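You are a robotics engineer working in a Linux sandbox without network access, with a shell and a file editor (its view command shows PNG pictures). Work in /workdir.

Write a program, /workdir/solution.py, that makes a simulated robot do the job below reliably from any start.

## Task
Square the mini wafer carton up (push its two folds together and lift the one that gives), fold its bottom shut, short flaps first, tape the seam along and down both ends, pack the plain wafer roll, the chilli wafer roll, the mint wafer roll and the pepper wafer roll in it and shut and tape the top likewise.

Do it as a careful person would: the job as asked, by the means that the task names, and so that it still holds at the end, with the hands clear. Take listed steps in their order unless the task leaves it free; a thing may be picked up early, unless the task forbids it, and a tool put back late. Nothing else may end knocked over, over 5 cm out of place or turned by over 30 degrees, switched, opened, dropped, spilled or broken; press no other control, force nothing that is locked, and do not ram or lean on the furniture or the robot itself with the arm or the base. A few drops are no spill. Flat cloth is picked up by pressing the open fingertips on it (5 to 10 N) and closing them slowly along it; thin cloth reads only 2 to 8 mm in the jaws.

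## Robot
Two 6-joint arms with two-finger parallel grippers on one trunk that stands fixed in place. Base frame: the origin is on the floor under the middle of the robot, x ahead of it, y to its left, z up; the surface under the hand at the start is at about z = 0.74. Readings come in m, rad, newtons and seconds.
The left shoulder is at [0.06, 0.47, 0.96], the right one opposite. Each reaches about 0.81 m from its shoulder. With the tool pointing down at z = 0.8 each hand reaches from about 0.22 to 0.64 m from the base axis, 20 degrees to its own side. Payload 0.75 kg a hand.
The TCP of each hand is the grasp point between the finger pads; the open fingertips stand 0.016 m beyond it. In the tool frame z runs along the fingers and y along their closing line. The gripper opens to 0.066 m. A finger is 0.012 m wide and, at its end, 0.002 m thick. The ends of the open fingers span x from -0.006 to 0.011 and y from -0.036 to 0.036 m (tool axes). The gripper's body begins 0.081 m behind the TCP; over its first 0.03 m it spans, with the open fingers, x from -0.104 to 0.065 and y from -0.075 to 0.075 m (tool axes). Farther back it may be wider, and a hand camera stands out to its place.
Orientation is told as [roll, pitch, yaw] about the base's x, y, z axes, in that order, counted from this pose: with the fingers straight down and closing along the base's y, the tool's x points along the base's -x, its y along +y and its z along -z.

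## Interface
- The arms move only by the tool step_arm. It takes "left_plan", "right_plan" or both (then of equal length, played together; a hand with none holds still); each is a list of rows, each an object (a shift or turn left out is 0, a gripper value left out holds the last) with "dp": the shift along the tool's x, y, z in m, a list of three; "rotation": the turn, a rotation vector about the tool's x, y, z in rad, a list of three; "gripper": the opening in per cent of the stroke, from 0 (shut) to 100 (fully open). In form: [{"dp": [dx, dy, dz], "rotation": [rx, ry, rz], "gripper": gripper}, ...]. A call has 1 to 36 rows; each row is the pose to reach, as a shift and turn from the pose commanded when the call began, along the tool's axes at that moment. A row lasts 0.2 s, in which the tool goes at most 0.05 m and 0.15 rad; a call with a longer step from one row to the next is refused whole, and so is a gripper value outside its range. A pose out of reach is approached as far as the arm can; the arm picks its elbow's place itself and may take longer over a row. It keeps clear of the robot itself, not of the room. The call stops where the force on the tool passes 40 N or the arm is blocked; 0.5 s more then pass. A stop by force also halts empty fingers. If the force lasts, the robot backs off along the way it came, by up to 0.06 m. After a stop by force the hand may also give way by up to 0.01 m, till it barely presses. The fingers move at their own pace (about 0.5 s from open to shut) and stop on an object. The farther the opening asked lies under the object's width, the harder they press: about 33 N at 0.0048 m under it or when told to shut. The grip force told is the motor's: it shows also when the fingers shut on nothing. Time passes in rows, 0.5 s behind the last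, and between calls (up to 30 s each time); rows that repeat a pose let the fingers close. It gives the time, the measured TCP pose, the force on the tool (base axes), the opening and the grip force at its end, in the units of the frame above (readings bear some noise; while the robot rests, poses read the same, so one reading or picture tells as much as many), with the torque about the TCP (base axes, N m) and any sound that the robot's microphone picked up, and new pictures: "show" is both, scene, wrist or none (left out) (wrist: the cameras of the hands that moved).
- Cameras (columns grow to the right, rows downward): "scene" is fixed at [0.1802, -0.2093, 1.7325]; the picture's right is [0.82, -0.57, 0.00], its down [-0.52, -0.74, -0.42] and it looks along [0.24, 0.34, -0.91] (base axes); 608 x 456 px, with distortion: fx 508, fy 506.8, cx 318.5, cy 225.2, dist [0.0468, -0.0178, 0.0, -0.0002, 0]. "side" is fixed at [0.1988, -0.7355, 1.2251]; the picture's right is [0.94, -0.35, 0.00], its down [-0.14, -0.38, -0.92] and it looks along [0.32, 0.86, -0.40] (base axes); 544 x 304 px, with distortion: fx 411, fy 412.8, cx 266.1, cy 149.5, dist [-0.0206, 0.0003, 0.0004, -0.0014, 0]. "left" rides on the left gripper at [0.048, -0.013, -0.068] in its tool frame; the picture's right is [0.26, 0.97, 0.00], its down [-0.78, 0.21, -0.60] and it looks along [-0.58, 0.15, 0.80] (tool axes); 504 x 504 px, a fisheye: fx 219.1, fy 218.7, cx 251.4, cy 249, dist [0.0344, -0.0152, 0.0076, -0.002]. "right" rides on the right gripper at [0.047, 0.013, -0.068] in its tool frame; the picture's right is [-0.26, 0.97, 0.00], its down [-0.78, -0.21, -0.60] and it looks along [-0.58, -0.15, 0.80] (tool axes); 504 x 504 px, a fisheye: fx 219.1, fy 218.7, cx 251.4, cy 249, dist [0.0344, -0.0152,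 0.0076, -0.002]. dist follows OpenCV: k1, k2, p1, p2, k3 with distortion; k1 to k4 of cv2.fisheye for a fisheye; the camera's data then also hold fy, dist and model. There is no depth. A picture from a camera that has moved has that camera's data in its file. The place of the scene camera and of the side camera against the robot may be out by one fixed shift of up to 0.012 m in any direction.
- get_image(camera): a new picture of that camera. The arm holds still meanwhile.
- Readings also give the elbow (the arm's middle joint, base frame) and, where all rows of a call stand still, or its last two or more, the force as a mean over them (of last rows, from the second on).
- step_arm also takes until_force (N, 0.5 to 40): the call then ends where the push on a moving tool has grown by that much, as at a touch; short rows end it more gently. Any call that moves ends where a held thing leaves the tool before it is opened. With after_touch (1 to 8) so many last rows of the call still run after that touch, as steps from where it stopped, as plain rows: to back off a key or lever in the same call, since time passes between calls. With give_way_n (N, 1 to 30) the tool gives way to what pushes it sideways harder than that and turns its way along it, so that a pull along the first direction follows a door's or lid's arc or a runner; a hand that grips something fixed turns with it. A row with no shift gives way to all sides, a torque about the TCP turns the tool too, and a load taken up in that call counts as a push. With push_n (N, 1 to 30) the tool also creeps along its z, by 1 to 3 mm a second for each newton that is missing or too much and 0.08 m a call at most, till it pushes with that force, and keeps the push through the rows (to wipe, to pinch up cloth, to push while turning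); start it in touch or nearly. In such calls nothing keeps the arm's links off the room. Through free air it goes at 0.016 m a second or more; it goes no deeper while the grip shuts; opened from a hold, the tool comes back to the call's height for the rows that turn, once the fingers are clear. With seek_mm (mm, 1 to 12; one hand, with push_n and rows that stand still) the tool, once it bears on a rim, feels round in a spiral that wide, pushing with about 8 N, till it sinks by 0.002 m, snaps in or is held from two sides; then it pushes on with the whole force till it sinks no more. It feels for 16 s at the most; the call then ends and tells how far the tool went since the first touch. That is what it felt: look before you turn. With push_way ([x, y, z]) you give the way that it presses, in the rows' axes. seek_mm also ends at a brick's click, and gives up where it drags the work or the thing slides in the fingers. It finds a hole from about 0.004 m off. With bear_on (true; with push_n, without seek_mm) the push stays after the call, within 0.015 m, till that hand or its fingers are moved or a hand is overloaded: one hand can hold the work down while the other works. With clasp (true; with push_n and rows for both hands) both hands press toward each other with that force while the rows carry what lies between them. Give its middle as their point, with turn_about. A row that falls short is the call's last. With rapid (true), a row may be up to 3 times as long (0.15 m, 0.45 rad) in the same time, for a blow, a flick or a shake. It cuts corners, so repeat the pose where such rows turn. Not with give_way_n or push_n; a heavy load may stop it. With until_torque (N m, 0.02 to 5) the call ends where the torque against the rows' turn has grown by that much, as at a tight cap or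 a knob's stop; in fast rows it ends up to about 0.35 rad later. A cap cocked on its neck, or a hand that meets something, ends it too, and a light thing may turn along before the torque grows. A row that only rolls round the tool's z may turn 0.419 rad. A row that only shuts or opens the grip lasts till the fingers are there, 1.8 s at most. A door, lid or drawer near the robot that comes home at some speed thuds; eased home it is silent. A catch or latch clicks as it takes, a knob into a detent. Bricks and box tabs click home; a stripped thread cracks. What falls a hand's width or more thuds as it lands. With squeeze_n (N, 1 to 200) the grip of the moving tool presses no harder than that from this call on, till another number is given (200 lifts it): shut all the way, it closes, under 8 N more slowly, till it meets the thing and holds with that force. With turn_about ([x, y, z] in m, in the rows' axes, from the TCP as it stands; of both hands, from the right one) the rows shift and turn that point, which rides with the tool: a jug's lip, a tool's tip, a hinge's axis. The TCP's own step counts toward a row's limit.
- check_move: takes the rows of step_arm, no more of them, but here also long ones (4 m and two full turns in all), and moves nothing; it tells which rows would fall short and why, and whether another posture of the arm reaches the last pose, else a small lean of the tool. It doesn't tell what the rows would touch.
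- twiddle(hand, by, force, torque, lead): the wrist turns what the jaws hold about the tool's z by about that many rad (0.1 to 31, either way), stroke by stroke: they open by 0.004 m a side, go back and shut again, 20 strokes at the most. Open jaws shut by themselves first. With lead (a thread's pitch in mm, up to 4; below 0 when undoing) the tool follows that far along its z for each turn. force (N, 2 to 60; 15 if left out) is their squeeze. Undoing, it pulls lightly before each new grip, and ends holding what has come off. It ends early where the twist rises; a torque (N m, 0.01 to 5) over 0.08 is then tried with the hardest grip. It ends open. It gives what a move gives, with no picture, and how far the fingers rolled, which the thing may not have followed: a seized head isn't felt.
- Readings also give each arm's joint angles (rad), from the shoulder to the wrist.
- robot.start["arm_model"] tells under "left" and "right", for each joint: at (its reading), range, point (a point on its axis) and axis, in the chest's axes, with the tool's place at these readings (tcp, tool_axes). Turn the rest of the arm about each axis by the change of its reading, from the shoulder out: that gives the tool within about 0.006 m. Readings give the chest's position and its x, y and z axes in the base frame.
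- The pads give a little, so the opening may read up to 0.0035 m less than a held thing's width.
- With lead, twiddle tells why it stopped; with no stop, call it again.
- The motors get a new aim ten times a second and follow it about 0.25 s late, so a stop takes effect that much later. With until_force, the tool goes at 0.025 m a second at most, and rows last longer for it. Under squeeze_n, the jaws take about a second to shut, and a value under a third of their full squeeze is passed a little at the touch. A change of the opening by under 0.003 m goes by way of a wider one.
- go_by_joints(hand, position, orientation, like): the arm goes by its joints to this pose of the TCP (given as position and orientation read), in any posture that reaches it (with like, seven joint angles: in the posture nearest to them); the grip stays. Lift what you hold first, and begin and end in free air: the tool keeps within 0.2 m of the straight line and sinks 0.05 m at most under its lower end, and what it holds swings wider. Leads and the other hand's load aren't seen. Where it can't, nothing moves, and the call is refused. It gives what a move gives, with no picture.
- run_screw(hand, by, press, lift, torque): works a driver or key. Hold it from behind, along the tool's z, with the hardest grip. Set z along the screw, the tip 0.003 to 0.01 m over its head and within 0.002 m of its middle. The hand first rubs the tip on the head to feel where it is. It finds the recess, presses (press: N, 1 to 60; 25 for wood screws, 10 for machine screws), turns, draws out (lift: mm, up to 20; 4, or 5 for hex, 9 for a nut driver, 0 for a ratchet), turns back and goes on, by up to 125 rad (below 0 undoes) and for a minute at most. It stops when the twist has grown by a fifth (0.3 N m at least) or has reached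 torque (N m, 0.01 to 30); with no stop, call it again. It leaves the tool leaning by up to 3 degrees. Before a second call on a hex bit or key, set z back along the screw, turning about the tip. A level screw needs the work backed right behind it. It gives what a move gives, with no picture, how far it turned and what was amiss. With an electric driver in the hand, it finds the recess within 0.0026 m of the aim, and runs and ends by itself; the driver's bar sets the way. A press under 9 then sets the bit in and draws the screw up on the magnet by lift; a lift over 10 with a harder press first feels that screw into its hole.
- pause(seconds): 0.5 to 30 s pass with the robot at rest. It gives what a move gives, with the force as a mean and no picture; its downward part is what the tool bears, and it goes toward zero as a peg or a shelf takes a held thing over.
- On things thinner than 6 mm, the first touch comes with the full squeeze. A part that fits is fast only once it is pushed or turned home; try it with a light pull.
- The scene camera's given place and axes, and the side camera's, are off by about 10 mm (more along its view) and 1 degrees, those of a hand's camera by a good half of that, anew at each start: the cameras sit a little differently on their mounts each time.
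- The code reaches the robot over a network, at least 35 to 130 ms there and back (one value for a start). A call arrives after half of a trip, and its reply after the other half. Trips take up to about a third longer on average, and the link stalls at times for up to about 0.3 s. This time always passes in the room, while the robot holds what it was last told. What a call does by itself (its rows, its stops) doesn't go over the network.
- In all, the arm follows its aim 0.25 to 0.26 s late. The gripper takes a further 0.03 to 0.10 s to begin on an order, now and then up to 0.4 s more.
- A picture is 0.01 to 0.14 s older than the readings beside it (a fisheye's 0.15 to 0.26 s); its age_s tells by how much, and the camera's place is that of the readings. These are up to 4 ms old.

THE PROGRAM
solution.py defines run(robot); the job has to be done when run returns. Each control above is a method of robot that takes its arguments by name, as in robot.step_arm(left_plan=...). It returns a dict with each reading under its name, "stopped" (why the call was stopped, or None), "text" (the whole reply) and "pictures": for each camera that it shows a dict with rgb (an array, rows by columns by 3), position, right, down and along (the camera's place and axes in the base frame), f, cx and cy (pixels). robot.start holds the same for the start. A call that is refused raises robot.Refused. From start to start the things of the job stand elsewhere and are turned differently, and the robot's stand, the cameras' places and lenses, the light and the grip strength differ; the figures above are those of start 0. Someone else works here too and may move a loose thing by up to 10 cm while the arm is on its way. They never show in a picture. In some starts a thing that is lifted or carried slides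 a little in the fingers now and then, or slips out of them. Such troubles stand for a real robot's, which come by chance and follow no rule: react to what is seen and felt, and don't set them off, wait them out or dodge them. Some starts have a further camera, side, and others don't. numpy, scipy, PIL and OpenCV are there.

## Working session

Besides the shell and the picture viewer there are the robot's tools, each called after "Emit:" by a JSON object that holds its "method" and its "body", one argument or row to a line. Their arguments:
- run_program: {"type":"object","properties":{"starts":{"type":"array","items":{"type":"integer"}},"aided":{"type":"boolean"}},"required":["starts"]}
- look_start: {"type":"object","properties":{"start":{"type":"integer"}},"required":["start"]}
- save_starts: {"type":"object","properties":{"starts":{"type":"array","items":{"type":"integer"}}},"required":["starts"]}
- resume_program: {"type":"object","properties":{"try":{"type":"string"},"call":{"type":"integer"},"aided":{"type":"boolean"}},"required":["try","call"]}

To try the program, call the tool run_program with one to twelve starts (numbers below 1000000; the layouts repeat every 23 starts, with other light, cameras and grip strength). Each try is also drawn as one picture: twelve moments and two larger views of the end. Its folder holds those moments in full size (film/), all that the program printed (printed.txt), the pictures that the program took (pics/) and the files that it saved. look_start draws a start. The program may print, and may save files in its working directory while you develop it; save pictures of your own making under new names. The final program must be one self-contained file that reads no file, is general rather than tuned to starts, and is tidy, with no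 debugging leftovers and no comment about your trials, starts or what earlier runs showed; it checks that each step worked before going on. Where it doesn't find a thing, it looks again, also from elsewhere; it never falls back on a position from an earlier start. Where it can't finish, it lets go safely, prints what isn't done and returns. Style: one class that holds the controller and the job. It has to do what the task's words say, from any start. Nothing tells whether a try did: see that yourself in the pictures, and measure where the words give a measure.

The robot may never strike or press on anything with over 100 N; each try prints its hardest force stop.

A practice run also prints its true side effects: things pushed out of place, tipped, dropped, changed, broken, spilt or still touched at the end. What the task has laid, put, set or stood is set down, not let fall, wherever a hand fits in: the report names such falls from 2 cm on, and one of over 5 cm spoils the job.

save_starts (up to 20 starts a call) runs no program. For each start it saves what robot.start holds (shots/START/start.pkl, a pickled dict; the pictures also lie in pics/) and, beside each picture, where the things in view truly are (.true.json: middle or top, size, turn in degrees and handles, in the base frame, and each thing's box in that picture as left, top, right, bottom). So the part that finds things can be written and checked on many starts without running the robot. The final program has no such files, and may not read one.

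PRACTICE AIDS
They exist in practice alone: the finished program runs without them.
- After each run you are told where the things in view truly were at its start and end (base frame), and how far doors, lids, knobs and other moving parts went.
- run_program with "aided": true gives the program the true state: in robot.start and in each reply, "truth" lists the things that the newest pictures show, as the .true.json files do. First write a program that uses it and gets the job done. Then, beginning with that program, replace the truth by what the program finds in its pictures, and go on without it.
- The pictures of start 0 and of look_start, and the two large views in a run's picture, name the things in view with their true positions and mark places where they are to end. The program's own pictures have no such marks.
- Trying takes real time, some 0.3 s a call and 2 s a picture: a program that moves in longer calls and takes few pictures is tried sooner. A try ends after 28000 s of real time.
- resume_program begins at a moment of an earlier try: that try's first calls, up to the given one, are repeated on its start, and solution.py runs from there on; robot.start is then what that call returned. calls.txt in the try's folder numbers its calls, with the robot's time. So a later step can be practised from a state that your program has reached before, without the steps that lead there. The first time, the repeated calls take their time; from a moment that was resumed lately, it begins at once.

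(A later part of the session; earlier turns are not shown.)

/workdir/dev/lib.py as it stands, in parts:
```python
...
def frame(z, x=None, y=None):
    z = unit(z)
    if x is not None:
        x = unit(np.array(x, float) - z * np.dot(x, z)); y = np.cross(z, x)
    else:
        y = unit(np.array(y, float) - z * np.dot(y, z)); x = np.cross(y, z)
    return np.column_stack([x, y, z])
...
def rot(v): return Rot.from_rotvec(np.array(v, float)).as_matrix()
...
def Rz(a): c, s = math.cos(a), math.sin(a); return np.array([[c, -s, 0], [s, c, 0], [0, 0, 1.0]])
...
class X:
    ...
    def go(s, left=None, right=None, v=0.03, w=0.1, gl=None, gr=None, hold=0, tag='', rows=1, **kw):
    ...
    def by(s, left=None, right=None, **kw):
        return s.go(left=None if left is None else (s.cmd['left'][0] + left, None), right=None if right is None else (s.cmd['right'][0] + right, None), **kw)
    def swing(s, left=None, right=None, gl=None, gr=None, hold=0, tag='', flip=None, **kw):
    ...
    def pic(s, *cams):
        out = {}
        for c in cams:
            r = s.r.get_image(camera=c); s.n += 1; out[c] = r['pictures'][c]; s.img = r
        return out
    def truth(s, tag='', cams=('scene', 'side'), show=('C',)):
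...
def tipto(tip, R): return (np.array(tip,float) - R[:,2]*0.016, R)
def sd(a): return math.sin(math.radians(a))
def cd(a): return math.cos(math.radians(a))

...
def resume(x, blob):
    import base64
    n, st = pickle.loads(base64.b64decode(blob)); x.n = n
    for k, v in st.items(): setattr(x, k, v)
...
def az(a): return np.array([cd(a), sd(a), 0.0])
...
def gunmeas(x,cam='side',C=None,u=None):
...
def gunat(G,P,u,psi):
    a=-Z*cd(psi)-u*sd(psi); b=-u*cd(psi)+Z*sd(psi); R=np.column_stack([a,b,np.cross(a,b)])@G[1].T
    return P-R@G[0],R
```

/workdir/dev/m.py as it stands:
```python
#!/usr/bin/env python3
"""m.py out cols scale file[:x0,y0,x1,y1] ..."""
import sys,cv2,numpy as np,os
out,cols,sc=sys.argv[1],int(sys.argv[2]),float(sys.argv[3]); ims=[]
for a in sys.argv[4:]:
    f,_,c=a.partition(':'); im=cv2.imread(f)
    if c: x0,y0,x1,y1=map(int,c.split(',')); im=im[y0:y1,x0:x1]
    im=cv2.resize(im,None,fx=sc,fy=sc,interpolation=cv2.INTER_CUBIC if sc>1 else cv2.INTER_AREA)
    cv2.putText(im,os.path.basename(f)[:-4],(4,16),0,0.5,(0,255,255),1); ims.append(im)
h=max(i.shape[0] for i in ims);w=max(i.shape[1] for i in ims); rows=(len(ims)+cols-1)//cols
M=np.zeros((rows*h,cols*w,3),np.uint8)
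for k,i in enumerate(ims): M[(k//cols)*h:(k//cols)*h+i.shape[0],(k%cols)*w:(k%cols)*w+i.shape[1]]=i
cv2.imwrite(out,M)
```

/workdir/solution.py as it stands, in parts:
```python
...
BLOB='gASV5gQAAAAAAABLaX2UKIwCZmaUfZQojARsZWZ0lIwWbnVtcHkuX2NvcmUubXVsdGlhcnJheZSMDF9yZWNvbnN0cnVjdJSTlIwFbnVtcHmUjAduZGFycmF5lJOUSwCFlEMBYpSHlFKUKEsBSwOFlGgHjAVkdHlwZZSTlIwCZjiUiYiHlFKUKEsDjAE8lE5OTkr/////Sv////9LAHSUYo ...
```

Emit:
{"method": "resume_program", "body": {
  "try": "runs/045_start15",
  "call": 105,
  "aided": true
}}

```text
start 15: the program ran to its end; ended at 199 s after 20 calls; force stops 0; side effects: mixed case back bottom is still touched; mixed case front bottom is still touched; tape gun is still touched; picture: runs/055_start15/film.png
truly, at the start (base frame, m): mini wafer carton middle [0.365, 0.032, 0.742], turned -90.0 degrees; plain wafer roll middle [0.25, 0.27, 0.765], turned -88.0 degrees; mini wafer carton inside top [0.33, 0.032, 0.816], turned -90.0 degrees; chilli wafer roll middle [0.336, 0.262, 0.765], turned -93.0 degrees; mint wafer roll middle [0.422, 0.27, 0.765], turned -89.0 degrees; pepper wafer roll middle [0.508, 0.262, 0.765], turned -92.0 degrees; mini wafer carton front bottom flap middle [0.287, 0.032, 0.742], turned to 0.0 degrees (shut 90.0, open 0.0); mini wafer carton back bottom flap middle [0.287, -0.112, 0.751], turned to 0.0 degrees (shut 90.0, open 0.0); mini wafer carton left bottom flap middle [0.291, 0.08, 0.748], turned to 0.0 degrees (shut 90.0, open 0.0); mini wafer carton back wall middle [0.365, -0.112, 0.751], turned to 178.0 degrees (shut 90.0, open 0.0); mini wafer carton left wall middle [0.365, 0.08, 0.748], turned to 2.0 degrees (shut 90.0, open 0.0); mini wafer carton front top flap middle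 [0.443, 0.032, 0.742], turned to 0.0 degrees (shut 90.0, open 0.0); mini wafer carton back top flap middle [0.443, -0.112, 0.751], turned to 0.0 degrees (shut 90.0, open 0.0); mini wafer carton left top flap middle [0.439, 0.08, 0.748], turned to 0.0 degrees (shut 90.0, open 0.0)
truly, at the end (base frame, m): mini wafer carton middle [0.327, -0.155, 0.854], turned -38.0 degrees; plain wafer roll middle [0.25, 0.27, 0.765], turned -88.0 degrees; mini wafer carton inside top [0.372, -0.096, 0.888], turned -38.0 degrees; chilli wafer roll middle [0.336, 0.262, 0.765], turned -93.0 degrees; mint wafer roll middle [0.422, 0.27, 0.765], turned -89.0 degrees; pepper wafer roll middle [0.508, 0.262, 0.765], turned -92.0 degrees; mini wafer carton left bottom flap middle [0.305, -0.044, 0.891], turned to 90.0 degrees (shut 90.0, open 0.0); mini wafer carton back bottom flap middle [0.395, -0.066, 0.897], turned to 85.6 degrees (shut 90.0, open 0.0); mini wafer carton front bottom flap middle [0.349, -0.126, 0.894], turned to 90.3 degrees (shut 90.0, open 0.0); mini wafer carton left wall middle [0.276, -0.022, 0.854], turned to 90.0 degrees (shut 90.0, open 0.0); red tape gun middle [0.396, -0.155, 1.042], turned -145.0 degrees; mini wafer carton back wall middle [0.417, -0.037, 0.854], turned to 90.0 degrees (shut 90.0, open 0.0); mini wafer carton right bottom flap middle [0.439, -0.148, 0.891], turned to 90.0 degrees (shut 90.0, open 0.0); mini wafer carton left top flap middle [0.276, -0.022, 0.78], turned to 0.0 degrees (shut 90.0, open 0.0); mini wafer carton back top flap middle [0.418, -0.036, 0.776], turned to -2.5 degrees (shut 90.0, open 0.0); mini wafer carton right wall middle [0.469, -0.17, 0.854], turned to 90.0 degrees (shut 90.0, open 0.0)
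truly, parts that move: mini wafer carton front bottom flap turns from 90 (shut) to 0 (open) degrees: 0 at the start, 0 to 90.3 on the way, 90.3 at the end; mini wafer carton back bottom flap turns from 90 (shut) to 0 (open) degrees: 0 at the start, 0 to 85.7 on the way, 85.6 at the end; mini wafer carton left bottom flap turns from 90 (shut) to 0 (open) degrees: 0 at the start, 0 to 90 on the way, 90 at the end; mini wafer carton back wall turns from 90 (shut) to 0 (open) degrees: 178 at the start, 90 to 178 on the way, 90 at the end; mini wafer carton left wall turns from 90 (shut) to 0 (open) degrees: 2 at the start, 2 to 90 on the way, 90 at the end; mini wafer carton front top flap turns from 90 (shut) to 0 (open) degrees: 0 at the start, 0 to 0 on the way, 0 at the end; mini wafer carton back top flap turns from 90 (shut) to 0 (open) degrees: 0 at the start, -2.9 to 0 on the way, -2.5 at the end; mini wafer carton left top flap turns from 90 (shut) to 0 (open) degrees: 0 at the start, 0 to 0 on the way, 0 at the end
   roller s,l,z [-153.    1.  -49.] psi -10 lat 0 twist 0.4 M [-0.01, 0.04, 0.03]
#108 roll6 |r 536,-209,1043 e=-2,3,-3 eR=-1,-0,2 F=9,-1,-3 g=22.6/22
   roller s,l,z [-140.   -3.  -50.] psi -8 lat 0 twist 4.6 M [-0.32, -0.38, 0.16]
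#110 roll11 |r 535,-209,1044 e=-2,3,-4 eR=-1,-1,3 F=4,-2,-6 g=23.4/22
   roller s,l,z [-140.   -2.  -49.] psi -8 lat 1 twist 7.3 M [-0.41, -0.86, 0.08]
#112 roll15 |r 536,-210,1048 e=-1,3,-2 eR=-2,-2,3 F=4,-3,-7 g=24.2/22
   roller s,l,z [-140.   -1.  -45.] psi -8 lat 2 twist 9.0 M [-0.48, -0.9, 0.0]
#114 roll19 |r 538,-213,1049 e=1,-0,-2 eR=-2,-3,3 F=6,-4,-7 g=24.8/22
   roller s,l,z [-142.   -2.  -43.] psi -9 lat 2 twist 10.3 M [-0.69, -1.31, 0.06]
#116 roll23 |r 539,-214,1053 e=2,-2,-1 eR=-2,-3,3 F=8,-3,-6 g=26.0/22
   roller s,l,z [-140.   -0.  -39.] psi -10 lat 2 twist 10.7 M [-0.8, -1.39, 0.1]
#118 up |r 539,-214,1083 e=2,-1,-3 eR=-2,-3,3 F=5,-5,-6 g=26.5/22
   roller s,l,z [-143.    1.   -8.] psi -9 lat 2 twist 12.1 M [-0.74, -1.31, 0.08]
#120 edge |r 533,-207,1095 e=-1,3,-4 eR=-1,-0,1 F=2,-2,-7 g=25.6/22
   roller s,l,z [-142.    2.    0.] psi -7 lat 2 twist 11.0 M [-0.27, -0.49, 0.0]
#122 on |r 519,-200,1089 e=1,-3,-17 eR=-2,1,0 F=7,1,-2 g=23.1/22
   roller s,l,z [-142.    3.  -11.] psi -3 lat 0 twist 7.5 M [-0.09, -0.12, 0.05]
#124 top2 |r 410,-117,1112 e=-3,-2,-2 eR=-0,0,0 F=-2,2,-4 g=22.1/22
   roller s,l,z [ 4. 68. 18.] psi -5 lat 16 twist -4.7 M [0.37, 0.05, -0.26]
```

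```bash
cd /workdir; r=runs/054_start15; python3 dev/m.py tmp/a.png 3 3.6 $(ls $r/pics/*side.png | tail -5 | sed 's/$/:200,70,330,170/') $r/film/11*.png:380,130,510,230; python3 -c "
import cv2;print(cv2.imread('$(ls $r/film/11*.png)').shape)"
```

```text
(400, 640, 3)[ WARN:0@0.045] global loadsave.cpp:275 findDecoder imread_('runs/054_start15/film/11*.png'): can't open/read file: check file path/integrity
Traceback (most recent call last):
  File "/workdir/dev/m.py", line 7, in <module>
    if c: x0,y0,x1,y1=map(int,c.split(',')); im=im[y0:y1,x0:x1]
                                                ~~^^^^^^^^^^^^^
TypeError: 'NoneType' object is not subscriptable
```

View /workdir/tmp/a.png

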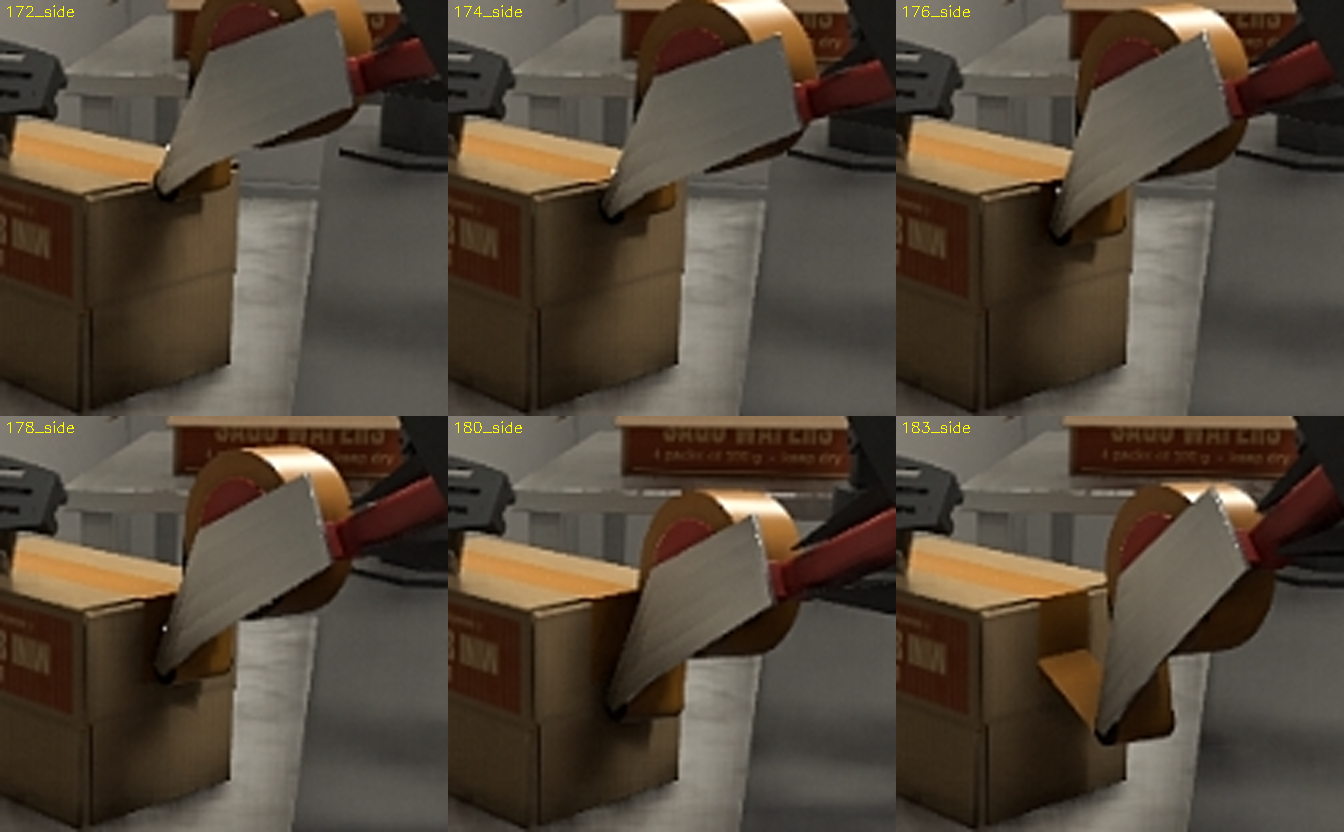

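```bash
cd /workdir; r=runs/054_start15; python3 dev/m.py tmp/b.png 3 3.6 $(ls $r/pics/*side.png | tail -5 | sed 's/$/:200,70,330,170/') $(ls $r/film/11*.png):380,130,510,230
```

```text
(no output)
```

View /workdir/tmp/b.png

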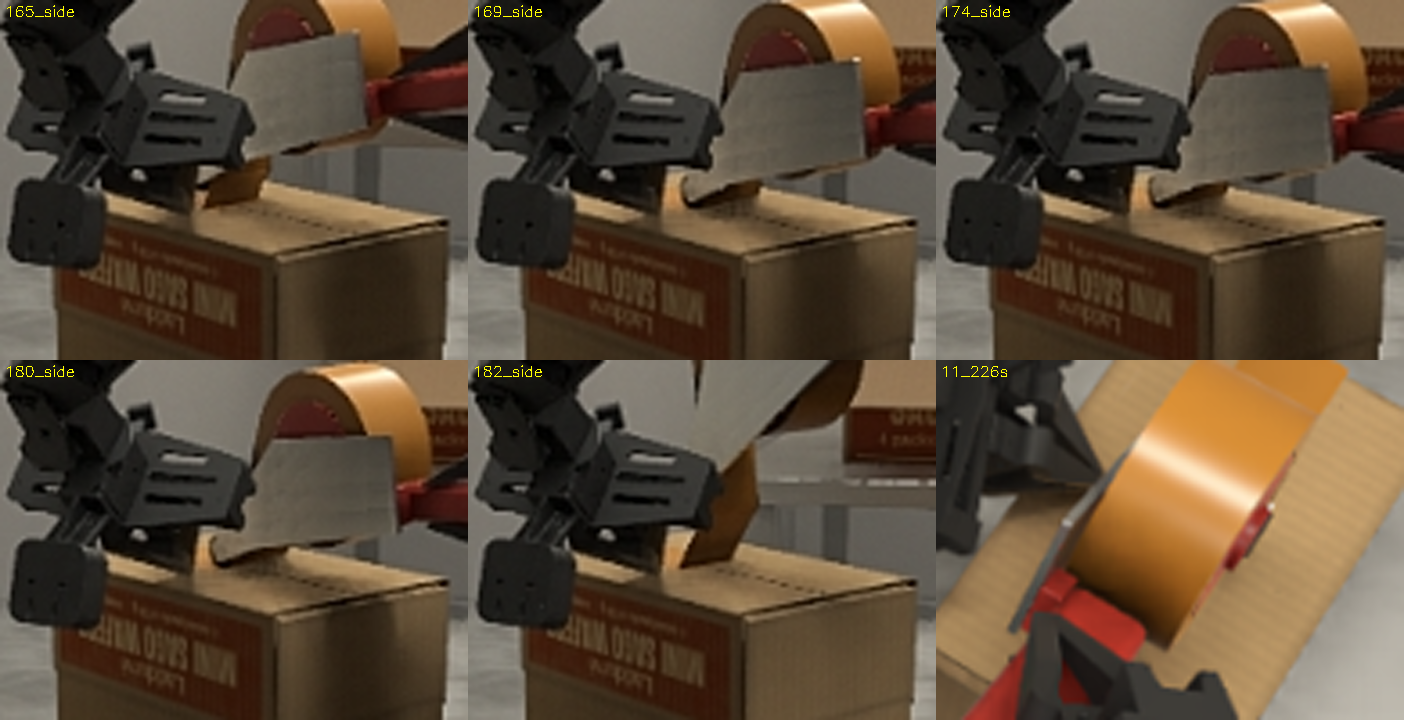

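```bash
cd /workdir; cat > dev/e1.py <<'EOF'
def run(robot):
    x = X(robot); resume(x,BLOB); mock=x.r.__class__.__name__=='Mock'
    C,a=np.array([0.372,-0.097,0.8965]),142; u=az(a); r=0.015; W=Z*3.4; w=az(a-90)
    G=(np.array([0.1354,0.0276,0.1509]),np.array([[0.6268,-0.0018,0.7792],[-0.0028,-1,0],[0.7791,-0.0022,-0.6268]]))
    m=(lambda: G) if mock else lambda: gunmeas(x,'side',C,u)
    def g(s,z,psi,roll=0):
        p,R=gunat(G,C+u*s+Z*z,u,psi); return p,R@Rz(math.radians(roll))
    e=0.1236
    p,R=x.cmd['left']; tip=p+R[:,2]*0.016
    x.go(left=tipto(tip,rot(u*math.radians(4))@R),gl=45,hold=2,tag='narrow'); x.truth(cams=('side',)); x.pic('left')
    x.go(right=[g(-e-r-0.03,0.03,-10),g(-e-r-0.015,-0.045,-10)],v=0.015,hold=1)
    z=-0.045
    for roll in (0,6,11,15):
        x.go(right=g(-e-r,z,-10,roll),fr=W+u*5,v=0.005,w=0.04,hold=1,tag=f'roll{roll}'); z+=0.002
        if 'rip' in x.last['text']: break
    x.go(right=g(-e-r,-0.005,-10,roll),v=0.006,hold=1,tag='up'); m()
    x.go(right=g(-e-r-0.01,0.03,-10,0),fr=W,v=0.006,w=0.04,hold=1,tag='edge'); m()
EOF
python3 dev/mk.py dev/e1.py 45 105
```

```text
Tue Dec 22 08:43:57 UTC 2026
/workdir/runs/045_start15 105 102 hold None
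dry run ok
```

Emit:
{"method": "resume_program", "body": {
  "try": "runs/045_start15",
  "call": 105,
  "aided": true
}}

```text
start 15: the program ran to its end; ended at 192 s after 12 calls; force stops 0; side effects: mixed case back bottom is still touched; mixed case front bottom is still touched; tape gun is still touched; picture: runs/056_start15/film.png
truly, at the start (base frame, m): mini wafer carton middle [0.365, 0.032, 0.742], turned -90.0 degrees; plain wafer roll middle [0.25, 0.27, 0.765], turned -88.0 degrees; mini wafer carton inside top [0.33, 0.032, 0.816], turned -90.0 degrees; chilli wafer roll middle [0.336, 0.262, 0.765], turned -93.0 degrees; mint wafer roll middle [0.422, 0.27, 0.765], turned -89.0 degrees; pepper wafer roll middle [0.508, 0.262, 0.765], turned -92.0 degrees; mini wafer carton front bottom flap middle [0.287, 0.032, 0.742], turned to 0.0 degrees (shut 90.0, open 0.0); mini wafer carton back bottom flap middle [0.287, -0.112, 0.751], turned to 0.0 degrees (shut 90.0, open 0.0); mini wafer carton left bottom flap middle [0.291, 0.08, 0.748], turned to 0.0 degrees (shut 90.0, open 0.0); mini wafer carton back wall middle [0.365, -0.112, 0.751], turned to 178.0 degrees (shut 90.0, open 0.0); mini wafer carton left wall middle [0.365, 0.08, 0.748], turned to 2.0 degrees (shut 90.0, open 0.0); mini wafer carton front top flap middle [0.443, 0.032, 0.742], turned to 0.0 degrees (shut 90.0, open 0.0); mini wafer carton back top flap middle [0.443, -0.112, 0.751], turned to 0.0 degrees (shut 90.0, open 0.0); mini wafer carton left top flap middle [0.439, 0.08, 0.748], turned to 0.0 degrees (shut 90.0, open 0.0)
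truly, at the end (base frame, m): mini wafer carton middle [0.332, -0.142, 0.854], turned -38.0 degrees; plain wafer roll middle [0.25, 0.27, 0.765], turned -88.0 degrees; mini wafer carton inside top [0.377, -0.083, 0.888], turned -38.0 degrees; chilli wafer roll middle [0.336, 0.262, 0.765], turned -93.0 degrees; mint wafer roll middle [0.422, 0.27, 0.765], turned -89.0 degrees; pepper wafer roll middle [0.508, 0.262, 0.765], turned -92.0 degrees; mini wafer carton left bottom flap middle [0.31, -0.032, 0.89], turned to 90.0 degrees (shut 90.0, open 0.0); mini wafer carton front bottom flap middle [0.355, -0.113, 0.894], turned to 90.3 degrees (shut 90.0, open 0.0); mini wafer carton back bottom flap middle [0.401, -0.054, 0.894], turned to 90.3 degrees (shut 90.0, open 0.0); red tape gun middle [0.546, -0.231, 1.05], turned 131.0 degrees; mini wafer carton left wall middle [0.281, -0.009, 0.854], turned to 89.5 degrees (shut 90.0, open 0.0); mini wafer carton back wall middle [0.424, -0.025, 0.854], turned to 90.5 degrees (shut 90.0, open 0.0); mini wafer carton right bottom flap middle [0.445, -0.135, 0.891], turned to 90.0 degrees (shut 90.0, open 0.0); mini wafer carton left top flap middle [0.281, -0.009, 0.78], turned to 0.0 degrees (shut 90.0, open 0.0); mini wafer carton front top flap middle [0.33, -0.144, 0.776], turned to -4.0 degrees (shut 90.0, open 0.0); mini wafer carton back top flap middle [0.421, -0.028, 0.776], turned to 6.2 degrees (shut 90.0, open 0.0)
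truly, parts that move: mini wafer carton front bottom flap turns from 90 (shut) to 0 (open) degrees: 0 at the start, 0 to 90.3 on the way, 90.3 at the end; mini wafer carton back bottom flap turns from 90 (shut) to 0 (open) degrees: 0 at the start, 0 to 90.3 on the way, 90.3 at the end; mini wafer carton left bottom flap turns from 90 (shut) to 0 (open) degrees: 0 at the start, 0 to 90 on the way, 90 at the end; mini wafer carton back wall turns from 90 (shut) to 0 (open) degrees: 178 at the start, 90.1 to 178 on the way, 90.5 at the end; mini wafer carton left wall turns from 90 (shut) to 0 (open) degrees: 2 at the start, 2 to 89.9 on the way, 89.5 at the end; mini wafer carton front top flap turns from 90 (shut) to 0 (open) degrees: 0 at the start, -4 to 0 on the way, -4 at the end; mini wafer carton back top flap turns from 90 (shut) to 0 (open) degrees: 0 at the start, -2.8 to 6.4 on the way, 6.2 at the end; mini wafer carton left top flap turns from 90 (shut) to 0 (open) degrees: 0 at the start, 0 to 0 on the way, 0 at the end
#106 narrow |l 330,-67,913 e=-3,2,3 eR=0,0,0 F=3,-9,13 g=30.7/1
#107  walls r/b/l 89.5/90.5/89.5 bottom f/b/l/r 90.3/90.3/90/90 top f/b/l/r ?/6.3/0/? | C [0.333, -0.143, 0.854] yaw -38.0 tilt 90
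#110 roll0 |r 534,-208,1042 e=-3,4,-4 eR=-1,-0,1 F=8,1,-4 g=21.6/22
#111 roll6 |r 535,-209,1045 e=-3,4,-3 eR=-1,-1,2 F=2,-2,-6 g=22.3/21
#112 roll11 |r 535,-209,1048 e=-2,4,-2 eR=-1,-1,3 F=3,-3,-7 g=23.0/22
#113 roll15 |r 535,-209,1050 e=-2,3,-2 eR=-2,-1,3 F=5,-2,-6 g=24.3/22
#114 up |r 536,-209,1081 e=-2,3,-5 eR=-1,-1,2 F=4,-3,-6 g=24.4/22
   roller s,l,z [-138.   -3.  -11.] psi -9 lat 1 twist 9.1 M [-0.45, -0.79, 0.05]
#116 edge |r 546,-219,1121 e=1,-0,-0 eR=-0,0,-0 F=-5,-2,-7 g=21.6/22
   roller s,l,z [-151.   -8.   25.] psi -9 lat -3 twist 1.0 M [0.1, -0.04, -0.06]
```

```bash
cd /workdir; python3 - <<'EOF'
s=open('dev/e1.py').read()
s=s.replace("[0.372,-0.097,0.8965]","[0.378,-0.0835,0.8965]")
s='\n'.join(l for l in s.split('\n') if 'narrow' not in l)
s=s.replace("g(-e-r-0.015,-0.045,-10)],v=0.015,hold=1)","g(-e-r-0.015,-0.038,-10)],v=0.015,hold=1); G=m()").replace("z=-0.045","z=-0.038")
open('dev/e1.py','w').write(s)
EOF
python3 dev/mk.py dev/e1.py 56 108
```

```text
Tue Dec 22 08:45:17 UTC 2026
/workdir/runs/056_start15 108 106 narrow None
dry run ok
```

Emit:
{"method": "resume_program", "body": {
  "try": "runs/056_start15",
  "call": 108,
  "aided": true
}}

```text
start 15: the program ran to its end; ended at 191 s after 9 calls; force stops 0; side effects: mixed case back bottom is still touched; mixed case front bottom is still touched; tape gun is still touched; picture: runs/057_start15/film.png
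truly, at the start (base frame, m): mini wafer carton middle [0.365, 0.032, 0.742], turned -90.0 degrees; plain wafer roll middle [0.25, 0.27, 0.765], turned -88.0 degrees; mini wafer carton inside top [0.33, 0.032, 0.816], turned -90.0 degrees; chilli wafer roll middle [0.336, 0.262, 0.765], turned -93.0 degrees; mint wafer roll middle [0.422, 0.27, 0.765], turned -89.0 degrees; pepper wafer roll middle [0.508, 0.262, 0.765], turned -92.0 degrees; mini wafer carton front bottom flap middle [0.287, 0.032, 0.742], turned to 0.0 degrees (shut 90.0, open 0.0); mini wafer carton back bottom flap middle [0.287, -0.112, 0.751], turned to 0.0 degrees (shut 90.0, open 0.0); mini wafer carton left bottom flap middle [0.291, 0.08, 0.748], turned to 0.0 degrees (shut 90.0, open 0.0); mini wafer carton back wall middle [0.365, -0.112, 0.751], turned to 178.0 degrees (shut 90.0, open 0.0); mini wafer carton left wall middle [0.365, 0.08, 0.748], turned to 2.0 degrees (shut 90.0, open 0.0); mini wafer carton front top flap middle [0.443, 0.032, 0.742], turned to 0.0 degrees (shut 90.0, open 0.0); mini wafer carton back top flap middle [0.443, -0.112, 0.751], turned to 0.0 degrees (shut 90.0, open 0.0); mini wafer carton left top flap middle [0.439, 0.08, 0.748], turned to 0.0 degrees (shut 90.0, open 0.0)
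truly, at the end (base frame, m): mini wafer carton middle [0.332, -0.142, 0.854], turned -38.0 degrees; plain wafer roll middle [0.25, 0.27, 0.765], turned -88.0 degrees; mini wafer carton inside top [0.378, -0.083, 0.888], turned -38.0 degrees; chilli wafer roll middle [0.336, 0.262, 0.765], turned -93.0 degrees; mint wafer roll middle [0.422, 0.27, 0.765], turned -89.0 degrees; pepper wafer roll middle [0.508, 0.262, 0.765], turned -92.0 degrees; mini wafer carton left bottom flap middle [0.311, -0.032, 0.89], turned to 90.0 degrees (shut 90.0, open 0.0); mini wafer carton front bottom flap middle [0.355, -0.113, 0.894], turned to 90.3 degrees (shut 90.0, open 0.0); mini wafer carton back bottom flap middle [0.401, -0.054, 0.894], turned to 90.3 degrees (shut 90.0, open 0.0); red tape gun middle [0.551, -0.218, 1.049], turned 134.0 degrees; mini wafer carton left wall middle [0.281, -0.009, 0.854], turned to 89.5 degrees (shut 90.0, open 0.0); mini wafer carton back wall middle [0.424, -0.025, 0.854], turned to 90.5 degrees (shut 90.0, open 0.0); mini wafer carton right bottom flap middle [0.445, -0.135, 0.891], turned to 90.0 degrees (shut 90.0, open 0.0); mini wafer carton left top flap middle [0.281, -0.009, 0.78], turned to 0.0 degrees (shut 90.0, open 0.0); mini wafer carton front top flap middle [0.331, -0.144, 0.776], turned to -4.0 degrees (shut 90.0, open 0.0); mini wafer carton back top flap middle [0.421, -0.028, 0.776], turned to 6.3 degrees (shut 90.0, open 0.0)
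truly, parts that move: mini wafer carton front bottom flap turns from 90 (shut) to 0 (open) degrees: 0 at the start, 0 to 90.3 on the way, 90.3 at the end; mini wafer carton back bottom flap turns from 90 (shut) to 0 (open) degrees: 0 at the start, 0 to 90.3 on the way, 90.3 at the end; mini wafer carton left bottom flap turns from 90 (shut) to 0 (open) degrees: 0 at the start, 0 to 90 on the way, 90 at the end; mini wafer carton back wall turns from 90 (shut) to 0 (open) degrees: 178 at the start, 90.1 to 178 on the way, 90.5 at the end; mini wafer carton left wall turns from 90 (shut) to 0 (open) degrees: 2 at the start, 2 to 89.9 on the way, 89.5 at the end; mini wafer carton front top flap turns from 90 (shut) to 0 (open) degrees: 0 at the start, -4 to 0 on the way, -4 at the end; mini wafer carton back top flap turns from 90 (shut) to 0 (open) degrees: 0 at the start, -2.8 to 6.3 on the way, 6.3 at the end; mini wafer carton left top flap turns from 90 (shut) to 0 (open) degrees: 0 at the start, 0 to 0 on the way, 0 at the end
   roller s,l,z [-154.   -1.  -44.] psi -10 lat 0 twist 0.0 M [-0.01, 0.06, 0.04]
#111 roll0 |r 541,-196,1048 e=-2,4,-4 eR=-1,-0,1 F=9,1,-2 g=21.8/22
#112 roll6 |r 541,-195,1054 e=-2,4,-0 eR=-1,-1,2 F=3,-2,-7 g=22.7/22
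#113 roll11 |r 541,-196,1056 e=-2,3,-0 eR=-1,-1,3 F=4,-3,-8 g=23.5/22
   T: heard: rip
#114 up |r 540,-196,1085 e=-3,4,-0 eR=-1,-1,3 F=0,-2,-6 g=23.8/22
   T: heard: rip
   roller s,l,z [-139.   -1.   -8.] psi -8 lat 1 twist 7.3 M [-0.36, -0.8, 0.08]
#116 edge |r 551,-206,1118 e=-0,-0,-2 eR=-0,-0,-0 F=-5,-2,-6 g=21.8/22
   T: heard: rip
   roller s,l,z [-151.   -5.   24.] psi -9 lat -2 twist 0.6 M [0.04, -0.06, -0.05]
```

```bash
cd /workdir; cat > dev/e1.py <<'EOF'
def run(robot):
    x = X(robot); resume(x,BLOB); mock=x.r.__class__.__name__=='Mock'
    C,a=np.array([0.378,-0.0835,0.8965]),142; u=az(a); r=0.015; W=Z*3.4; w=az(a-90)
    G=(np.array([0.1354,0.0276,0.1509]),np.array([[0.6268,-0.0018,0.7792],[-0.0028,-1,0],[0.7791,-0.0022,-0.6268]]))
    m=(lambda: G) if mock else lambda: gunmeas(x,'side',C,u)
    def g(s,z,psi,roll=0):
        p,R=gunat(G,C+u*s+Z*z,u,psi); return p,R@Rz(math.radians(roll))
    e=0.1236; G=m()
    x.go(right=g(-e+0.008,0.028,-10),v=0.008,hold=1)
    x.go(right=g(-e+0.008,r,-10),fr=W-Z*6,v=0.004,hold=1,tag='down'); m()
    x.go(right=g(-0.015,r,0),v=0.008,hold=1)
    x.by(left=Z*0.05+u*0.02,fl=[0,0,0],ramp=2)
    RL=frame(-az(80)*sd(50)-Z*cd(50),x=Z); P=C+w*0.058+u*0.0
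    x.by(left=[0,0.08,0.03],gl=0)
    x.swing(left=tipto(P+Z*0.05+w*0.03+u*0.03,RL)); x.go(left=tipto(P+Z*0.02,RL)); x.go(left=tipto(P+Z*0.004,RL),v=0.008,fl=[0,0,-14],hold=1)
    x.go(right=[g(0.05,r,15),g(e-0.003,r,25,-2)],v=0.008,hold=1,tag='top4'); m()
    x.go(right=g(e+0.005,r+0.012,25),fr=W,v=0.008)
    x.go(right=[g(e+r+0.008,0.02,66),g(e+r+0.008,0.002,68)],v=0.008,hold=1,tag='out'); m()
    x.go(right=g(e+r,0.002,68,-7),fr=W-u*7,v=0.004,w=0.04,hold=1,tag='wall'); m()
    x.go(right=g(e+r,-0.055,68,-7),v=0.006,hold=1,tag='wall2'); m()
    for psi in (55,45,38,30):
        x.go(right=g(e+r,-0.055,psi,-7),v=0.006,w=0.05,hold=1,tag=f'psi{psi}'); m()
        if 'snap' in x.last['text']: break
    x.go(right=g(e+r+0.04,-0.05,psi),fr=W,v=0.006,hold=1,tag='away'); m()
EOF
python3 dev/mk.py dev/e1.py 57 117
```

```text
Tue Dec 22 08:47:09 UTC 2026
/workdir/runs/057_start15 117 116 edge None
DRY FAIL RuntimeError('reach out right row 20/26 p=[0.1326 0.1221 1.0245] q=None from [ 1.759   1.0292  0.427  -1.2328  1.7231  0.231 ]') 18
```

```bash
cd /workdir; sed -i "s/g(e+r+0.008,0.02,66),g(e+r+0.008,0.002,68)/g(e+r+0.006,0.02,55),g(e+r+0.005,0.002,62)/; s/0.002,68,-7/0.002,63,-8/; s/-0.055,68,-7/-0.055,63,-8/; s/psi,-7)/psi,-8)/" dev/e1.py; python3 dev/mk.py dev/e1.py 57 117
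```

```text
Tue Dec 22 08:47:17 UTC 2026
/workdir/runs/057_start15 117 116 edge None
dry run ok
```

Emit:
{"method": "resume_program", "body": {
  "try": "runs/057_start15",
  "call": 117,
  "aided": true
}}

```text
start 15: the program ran to its end; ended at 236 s after 29 calls; force stops 0; side effects: mixed case back bottom is still touched; tape gun is still touched; picture: runs/058_start15/film.png
truly, at the start (base frame, m): mini wafer carton middle [0.365, 0.032, 0.742], turned -90.0 degrees; plain wafer roll middle [0.25, 0.27, 0.765], turned -88.0 degrees; mini wafer carton inside top [0.33, 0.032, 0.816], turned -90.0 degrees; chilli wafer roll middle [0.336, 0.262, 0.765], turned -93.0 degrees; mint wafer roll middle [0.422, 0.27, 0.765], turned -89.0 degrees; pepper wafer roll middle [0.508, 0.262, 0.765], turned -92.0 degrees; mini wafer carton front bottom flap middle [0.287, 0.032, 0.742], turned to 0.0 degrees (shut 90.0, open 0.0); mini wafer carton back bottom flap middle [0.287, -0.112, 0.751], turned to 0.0 degrees (shut 90.0, open 0.0); mini wafer carton left bottom flap middle [0.291, 0.08, 0.748], turned to 0.0 degrees (shut 90.0, open 0.0); mini wafer carton back wall middle [0.365, -0.112, 0.751], turned to 178.0 degrees (shut 90.0, open 0.0); mini wafer carton left wall middle [0.365, 0.08, 0.748], turned to 2.0 degrees (shut 90.0, open 0.0); mini wafer carton front top flap middle [0.443, 0.032, 0.742], turned to 0.0 degrees (shut 90.0, open 0.0); mini wafer carton back top flap middle [0.443, -0.112, 0.751], turned to 0.0 degrees (shut 90.0, open 0.0); mini wafer carton left top flap middle [0.439, 0.08, 0.748], turned to 0.0 degrees (shut 90.0, open 0.0)
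truly, at the end (base frame, m): mini wafer carton middle [0.329, -0.143, 0.854], turned -38.0 degrees; plain wafer roll middle [0.25, 0.27, 0.765], turned -88.0 degrees; mini wafer carton inside top [0.374, -0.085, 0.888], turned -38.0 degrees; chilli wafer roll middle [0.336, 0.262, 0.765], turned -93.0 degrees; mint wafer roll middle [0.422, 0.27, 0.765], turned -89.0 degrees; pepper wafer roll middle [0.508, 0.262, 0.765], turned -92.0 degrees; mini wafer carton back bottom flap middle [0.398, -0.056, 0.894], turned to 90.3 degrees (shut 90.0, open 0.0); mini wafer carton back wall middle [0.421, -0.027, 0.854], turned to 90.4 degrees (shut 90.0, open 0.0); red tape gun middle [0.213, 0.04, 0.979], turned -41.0 degrees; mini wafer carton left bottom flap middle [0.307, -0.033, 0.891], turned to 90.0 degrees (shut 90.0, open 0.0); mini wafer carton front bottom flap middle [0.351, -0.114, 0.894], turned to 90.2 degrees (shut 90.0, open 0.0); mini wafer carton right bottom flap middle [0.442, -0.137, 0.891], turned to 90.0 degrees (shut 90.0, open 0.0); mini wafer carton back top flap middle [0.42, -0.028, 0.776], turned to 2.4 degrees (shut 90.0, open 0.0); mini wafer carton left wall middle [0.278, -0.01, 0.854], turned to 89.6 degrees (shut 90.0, open 0.0); mini wafer carton right wall middle [0.471, -0.16, 0.854], turned to 89.6 degrees (shut 90.0, open 0.0); mini wafer carton left top flap middle [0.279, -0.01, 0.78], turned to 0.4 degrees (shut 90.0, open 0.0)
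truly, parts that move: mini wafer carton front bottom flap turns from 90 (shut) to 0 (open) degrees: 0 at the start, 0 to 90.3 on the way, 90.2 at the end; mini wafer carton back bottom flap turns from 90 (shut) to 0 (open) degrees: 0 at the start, 0 to 90.3 on the way, 90.3 at the end; mini wafer carton left bottom flap turns from 90 (shut) to 0 (open) degrees: 0 at the start, 0 to 90 on the way, 90 at the end; mini wafer carton back wall turns from 90 (shut) to 0 (open) degrees: 178 at the start, 90.1 to 178 on the way, 90.4 at the end; mini wafer carton left wall turns from 90 (shut) to 0 (open) degrees: 2 at the start, 2 to 89.9 on the way, 89.6 at the end; mini wafer carton front top flap turns from 90 (shut) to 0 (open) degrees: 0 at the start, 0 to 0 on the way, 0 at the end; mini wafer carton back top flap turns from 90 (shut) to 0 (open) degrees: 0 at the start, -2.8 to 6.3 on the way, 2.4 at the end; mini wafer carton left top flap turns from 90 (shut) to 0 (open) degrees: 0 at the start, 0 to 0.4 on the way, 0.4 at the end
   roller s,l,z [-151.   -5.   24.] psi -9 lat -2 twist 0.6 M [0.06, -0.03, -0.06]
#120 down |r 525,-183,1106 e=-1,1,-2 eR=-0,1,-0 F=6,2,4 g=21.6/22
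   roller s,l,z [-111.    1.   13.] psi -11 lat 0 twist 0.2 M [0.14, 0.28, 0.03]
#122 ['heard: rip, rip, rip']
#128 top4 |r 245,36,1108 e=2,-2,-1 eR=-1,-1,0 F=1,-5,2 g=21.7/22
   T: heard: rip, rip, rip, rip
   roller s,l,z [98.  8. 17.] psi 29 lat 2 twist 2.5 M [-0.19, -0.34, 0.04]
#130 ['heard: rip']
#131 out |r 140,118,1018 e=-1,1,-1 eR=1,1,-0 F=1,-4,-3 g=21.6/22
   roller s,l,z [141.   4.  -6.] psi 61 lat 1 twist -0.0 M [0.27, 0.27, 0.08]
#133 wall |r 144,114,1015 e=1,-1,-2 eR=2,1,-1 F=-5,13,-4 g=24.1/22
   T: heard: rip
   roller s,l,z [141.  19. -16.] psi 58 lat 4 twist -7.3 M [0.83, 0.8, -0.02]
#135 wall2 |r 144,114,960 e=2,-1,1 eR=2,1,-1 F=-5,5,-1 g=24.2/22
   T: heard: rip
   roller s,l,z [141.  25. -70.] psi 58 lat 6 twist -7.5 M [0.73, 0.81, -0.14]
#137 psi55 |r 160,102,979 e=2,-3,-3 eR=2,1,-2 F=-5,12,-5 g=24.2/22
   roller s,l,z [140.  28. -71.] psi 50 lat 6 twist -7.6 M [0.69, 0.77, -0.19]
#139 psi45 |r 180,86,1007 e=2,-2,1 eR=1,0,-2 F=-4,12,-2 g=24.2/22
   roller s,l,z [139.  24. -62.] psi 42 lat 6 twist -6.8 M [0.51, 0.45, -0.05]
#141 psi38 |r 193,74,1025 e=-2,-0,5 eR=2,0,-1 F=-7,11,0 g=24.2/22
   roller s,l,z [146.  22. -58.] psi 34 lat 5 twist -7.4 M [0.51, 0.56, -0.04]
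#143 psi30 |r 212,60,1043 e=-3,1,10 eR=3,1,-2 F=-6,12,3 g=24.2/22
   roller s,l,z [151.  21. -53.] psi 25 lat 5 twist -7.3 M [0.68, 0.63, 0.0]
#145 away |r 183,83,1037 e=-0,-0,-1 eR=0,0,-0 F=0,-6,-6 g=23.6/22
   roller s,l,z [196.   8. -61.] psi 23 lat 2 twist -5.7 M [0.23, 0.06, 0.11]
```

```bash
cd /workdir; r=$(ls -d runs/*|tail -1); python3 dev/m.py tmp/a.png 4 2.5 $(ls $r/pics/*side.png | tail -8 | sed 's/$/:250,80,390,215/')
```

```text
(no output)
```

View /workdir/tmp/a.png

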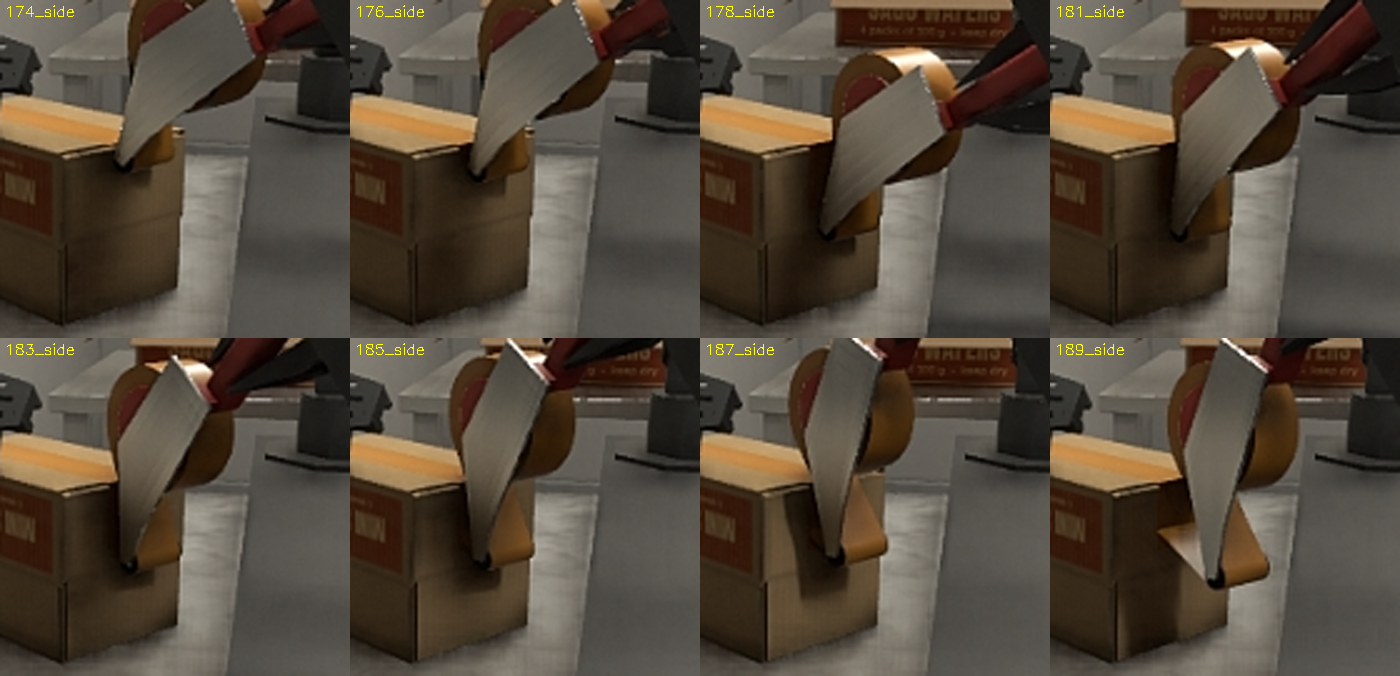

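```bash
cd /workdir; cat > dev/e1.py <<'EOF'
def run(robot):
    x = X(robot); resume(x,BLOB); mock=x.r.__class__.__name__=='Mock'
    C,a=np.array([0.375,-0.085,0.8965]),142; u=az(a); r=0.015; W=Z*3.4; w=az(a-90)
    G=(np.array([0.1354,0.0276,0.1509]),np.array([[0.6268,-0.0018,0.7792],[-0.0028,-1,0],[0.7791,-0.0022,-0.6268]]))
    m=(lambda: G) if mock else lambda: gunmeas(x,'side',C,u)
    def g(s,z,psi,roll=0):
        p,R=gunat(G,C+u*s+Z*z,u,psi); return p,R@Rz(math.radians(roll))
    e=0.1236
    for k,(P,f) in enumerate([(g(e+r,-0.075,45,-8),None),(g(e+r+0.03,-0.075,45),W),(g(e+r+0.06,-0.08,40),W),(g(e+r+0.09,-0.06,25),W),(g(e+r+0.09,0.02,15),W)]):
        x.go(right=P,fr=f,v=0.008,w=0.05,hold=1,tag=f'k{k}'); m()
        if 'snap' in x.last['text']: break
    x.go(right=g(e+r+0.08,0.0,20),fr=W,v=0.01,hold=1,tag='away'); m()
EOF
python3 dev/mk.py dev/e1.py 58 140
```

```text
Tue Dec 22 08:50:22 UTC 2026
/workdir/runs/058_start15 140 139 psi45 None
dry run ok
```

Emit:
{"method": "resume_program", "body": {
  "try": "runs/058_start15",
  "call": 140,
  "aided": true
}}

```text
start 15: the program ran to its end; ended at 238 s after 8 calls; force stops 0; side effects: mixed case back bottom is still touched; tape gun is still touched; picture: runs/059_start15/film.png
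truly, at the start (base frame, m): mini wafer carton middle [0.365, 0.032, 0.742], turned -90.0 degrees; plain wafer roll middle [0.25, 0.27, 0.765], turned -88.0 degrees; mini wafer carton inside top [0.33, 0.032, 0.816], turned -90.0 degrees; chilli wafer roll middle [0.336, 0.262, 0.765], turned -93.0 degrees; mint wafer roll middle [0.422, 0.27, 0.765], turned -89.0 degrees; pepper wafer roll middle [0.508, 0.262, 0.765], turned -92.0 degrees; mini wafer carton front bottom flap middle [0.287, 0.032, 0.742], turned to 0.0 degrees (shut 90.0, open 0.0); mini wafer carton back bottom flap middle [0.287, -0.112, 0.751], turned to 0.0 degrees (shut 90.0, open 0.0); mini wafer carton left bottom flap middle [0.291, 0.08, 0.748], turned to 0.0 degrees (shut 90.0, open 0.0); mini wafer carton back wall middle [0.365, -0.112, 0.751], turned to 178.0 degrees (shut 90.0, open 0.0); mini wafer carton left wall middle [0.365, 0.08, 0.748], turned to 2.0 degrees (shut 90.0, open 0.0); mini wafer carton front top flap middle [0.443, 0.032, 0.742], turned to 0.0 degrees (shut 90.0, open 0.0); mini wafer carton back top flap middle [0.443, -0.112, 0.751], turned to 0.0 degrees (shut 90.0, open 0.0); mini wafer carton left top flap middle [0.439, 0.08, 0.748], turned to 0.0 degrees (shut 90.0, open 0.0)
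truly, at the end (base frame, m): mini wafer carton middle [0.329, -0.143, 0.854], turned -38.0 degrees; plain wafer roll middle [0.25, 0.27, 0.765], turned -88.0 degrees; mini wafer carton inside top [0.374, -0.085, 0.888], turned -38.0 degrees; chilli wafer roll middle [0.336, 0.262, 0.765], turned -93.0 degrees; mint wafer roll middle [0.422, 0.27, 0.765], turned -89.0 degrees; pepper wafer roll middle [0.508, 0.262, 0.765], turned -92.0 degrees; mini wafer carton back bottom flap middle [0.398, -0.056, 0.894], turned to 90.3 degrees (shut 90.0, open 0.0); mini wafer carton back wall middle [0.421, -0.027, 0.854], turned to 90.4 degrees (shut 90.0, open 0.0); red tape gun middle [0.198, 0.051, 1.029], turned -35.0 degrees; mini wafer carton left bottom flap middle [0.307, -0.033, 0.891], turned to 90.0 degrees (shut 90.0, open 0.0); mini wafer carton front bottom flap middle [0.351, -0.114, 0.894], turned to 90.2 degrees (shut 90.0, open 0.0); mini wafer carton right bottom flap middle [0.442, -0.137, 0.891], turned to 90.0 degrees (shut 90.0, open 0.0); mini wafer carton back top flap middle [0.42, -0.028, 0.776], turned to 2.4 degrees (shut 90.0, open 0.0); mini wafer carton left wall middle [0.278, -0.01, 0.854], turned to 89.6 degrees (shut 90.0, open 0.0); mini wafer carton right wall middle [0.471, -0.16, 0.854], turned to 89.6 degrees (shut 90.0, open 0.0); mini wafer carton left top flap middle [0.279, -0.01, 0.78], turned to 0.4 degrees (shut 90.0, open 0.0)
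truly, parts that move: mini wafer carton front bottom flap turns from 90 (shut) to 0 (open) degrees: 0 at the start, 0 to 90.3 on the way, 90.2 at the end; mini wafer carton back bottom flap turns from 90 (shut) to 0 (open) degrees: 0 at the start, 0 to 90.3 on the way, 90.3 at the end; mini wafer carton left bottom flap turns from 90 (shut) to 0 (open) degrees: 0 at the start, 0 to 90 on the way, 90 at the end; mini wafer carton back wall turns from 90 (shut) to 0 (open) degrees: 178 at the start, 90.4 to 178 on the way, 90.4 at the end; mini wafer carton left wall turns from 90 (shut) to 0 (open) degrees: 2 at the start, 2 to 89.6 on the way, 89.6 at the end; mini wafer carton front top flap turns from 90 (shut) to 0 (open) degrees: 0 at the start, -4 to 0 on the way, -1.4 at the end; mini wafer carton back top flap turns from 90 (shut) to 0 (open) degrees: 0 at the start, 0 to 6.3 on the way, 2.4 at the end; mini wafer carton left top flap turns from 90 (shut) to 0 (open) degrees: 0 at the start, 0 to 0.4 on the way, 0.4 at the end
#141 k0 |r 172,85,993 e=-3,0,8 eR=2,1,-1 F=-8,13,2 g=24.1/22
   roller s,l,z [143.  15. -77.] psi 41 lat 3 twist -7.1 M [0.38, 0.5, 0.02]
#143 k1 |r 151,103,984 e=-1,-0,-1 eR=1,1,-0 F=1,-6,-4 g=23.5/22
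   roller s,l,z [182.  13. -94.] psi 38 lat 3 twist -6.0 M [0.27, 0.18, 0.07]
#145 k2 |r 138,114,986 e=-2,1,-4 eR=0,1,-0 F=-0,-4,-5 g=23.6/22
   T: heard: snap
   roller s,l,z [ 214.   10. -100.] psi 33 lat 2 twist -6.2 M [0.2, 0.11, -0.07]
#147 away |r 174,87,1092 e=-2,2,-4 eR=0,0,0 F=0,-1,-6 g=23.2/22
   roller s,l,z [234.   1. -13.] psi 15 lat -0 twist -5.0 M [0.13, 0.07, -0.04]
```

```bash
cd /workdir; r=$(ls -d runs/*|tail -1); python3 dev/m.py tmp/a.png 3 2.5 $(ls $r/pics/*side.png | tail -6 | sed 's/$/:250,80,430,215/')
```

```text
(no output)
```

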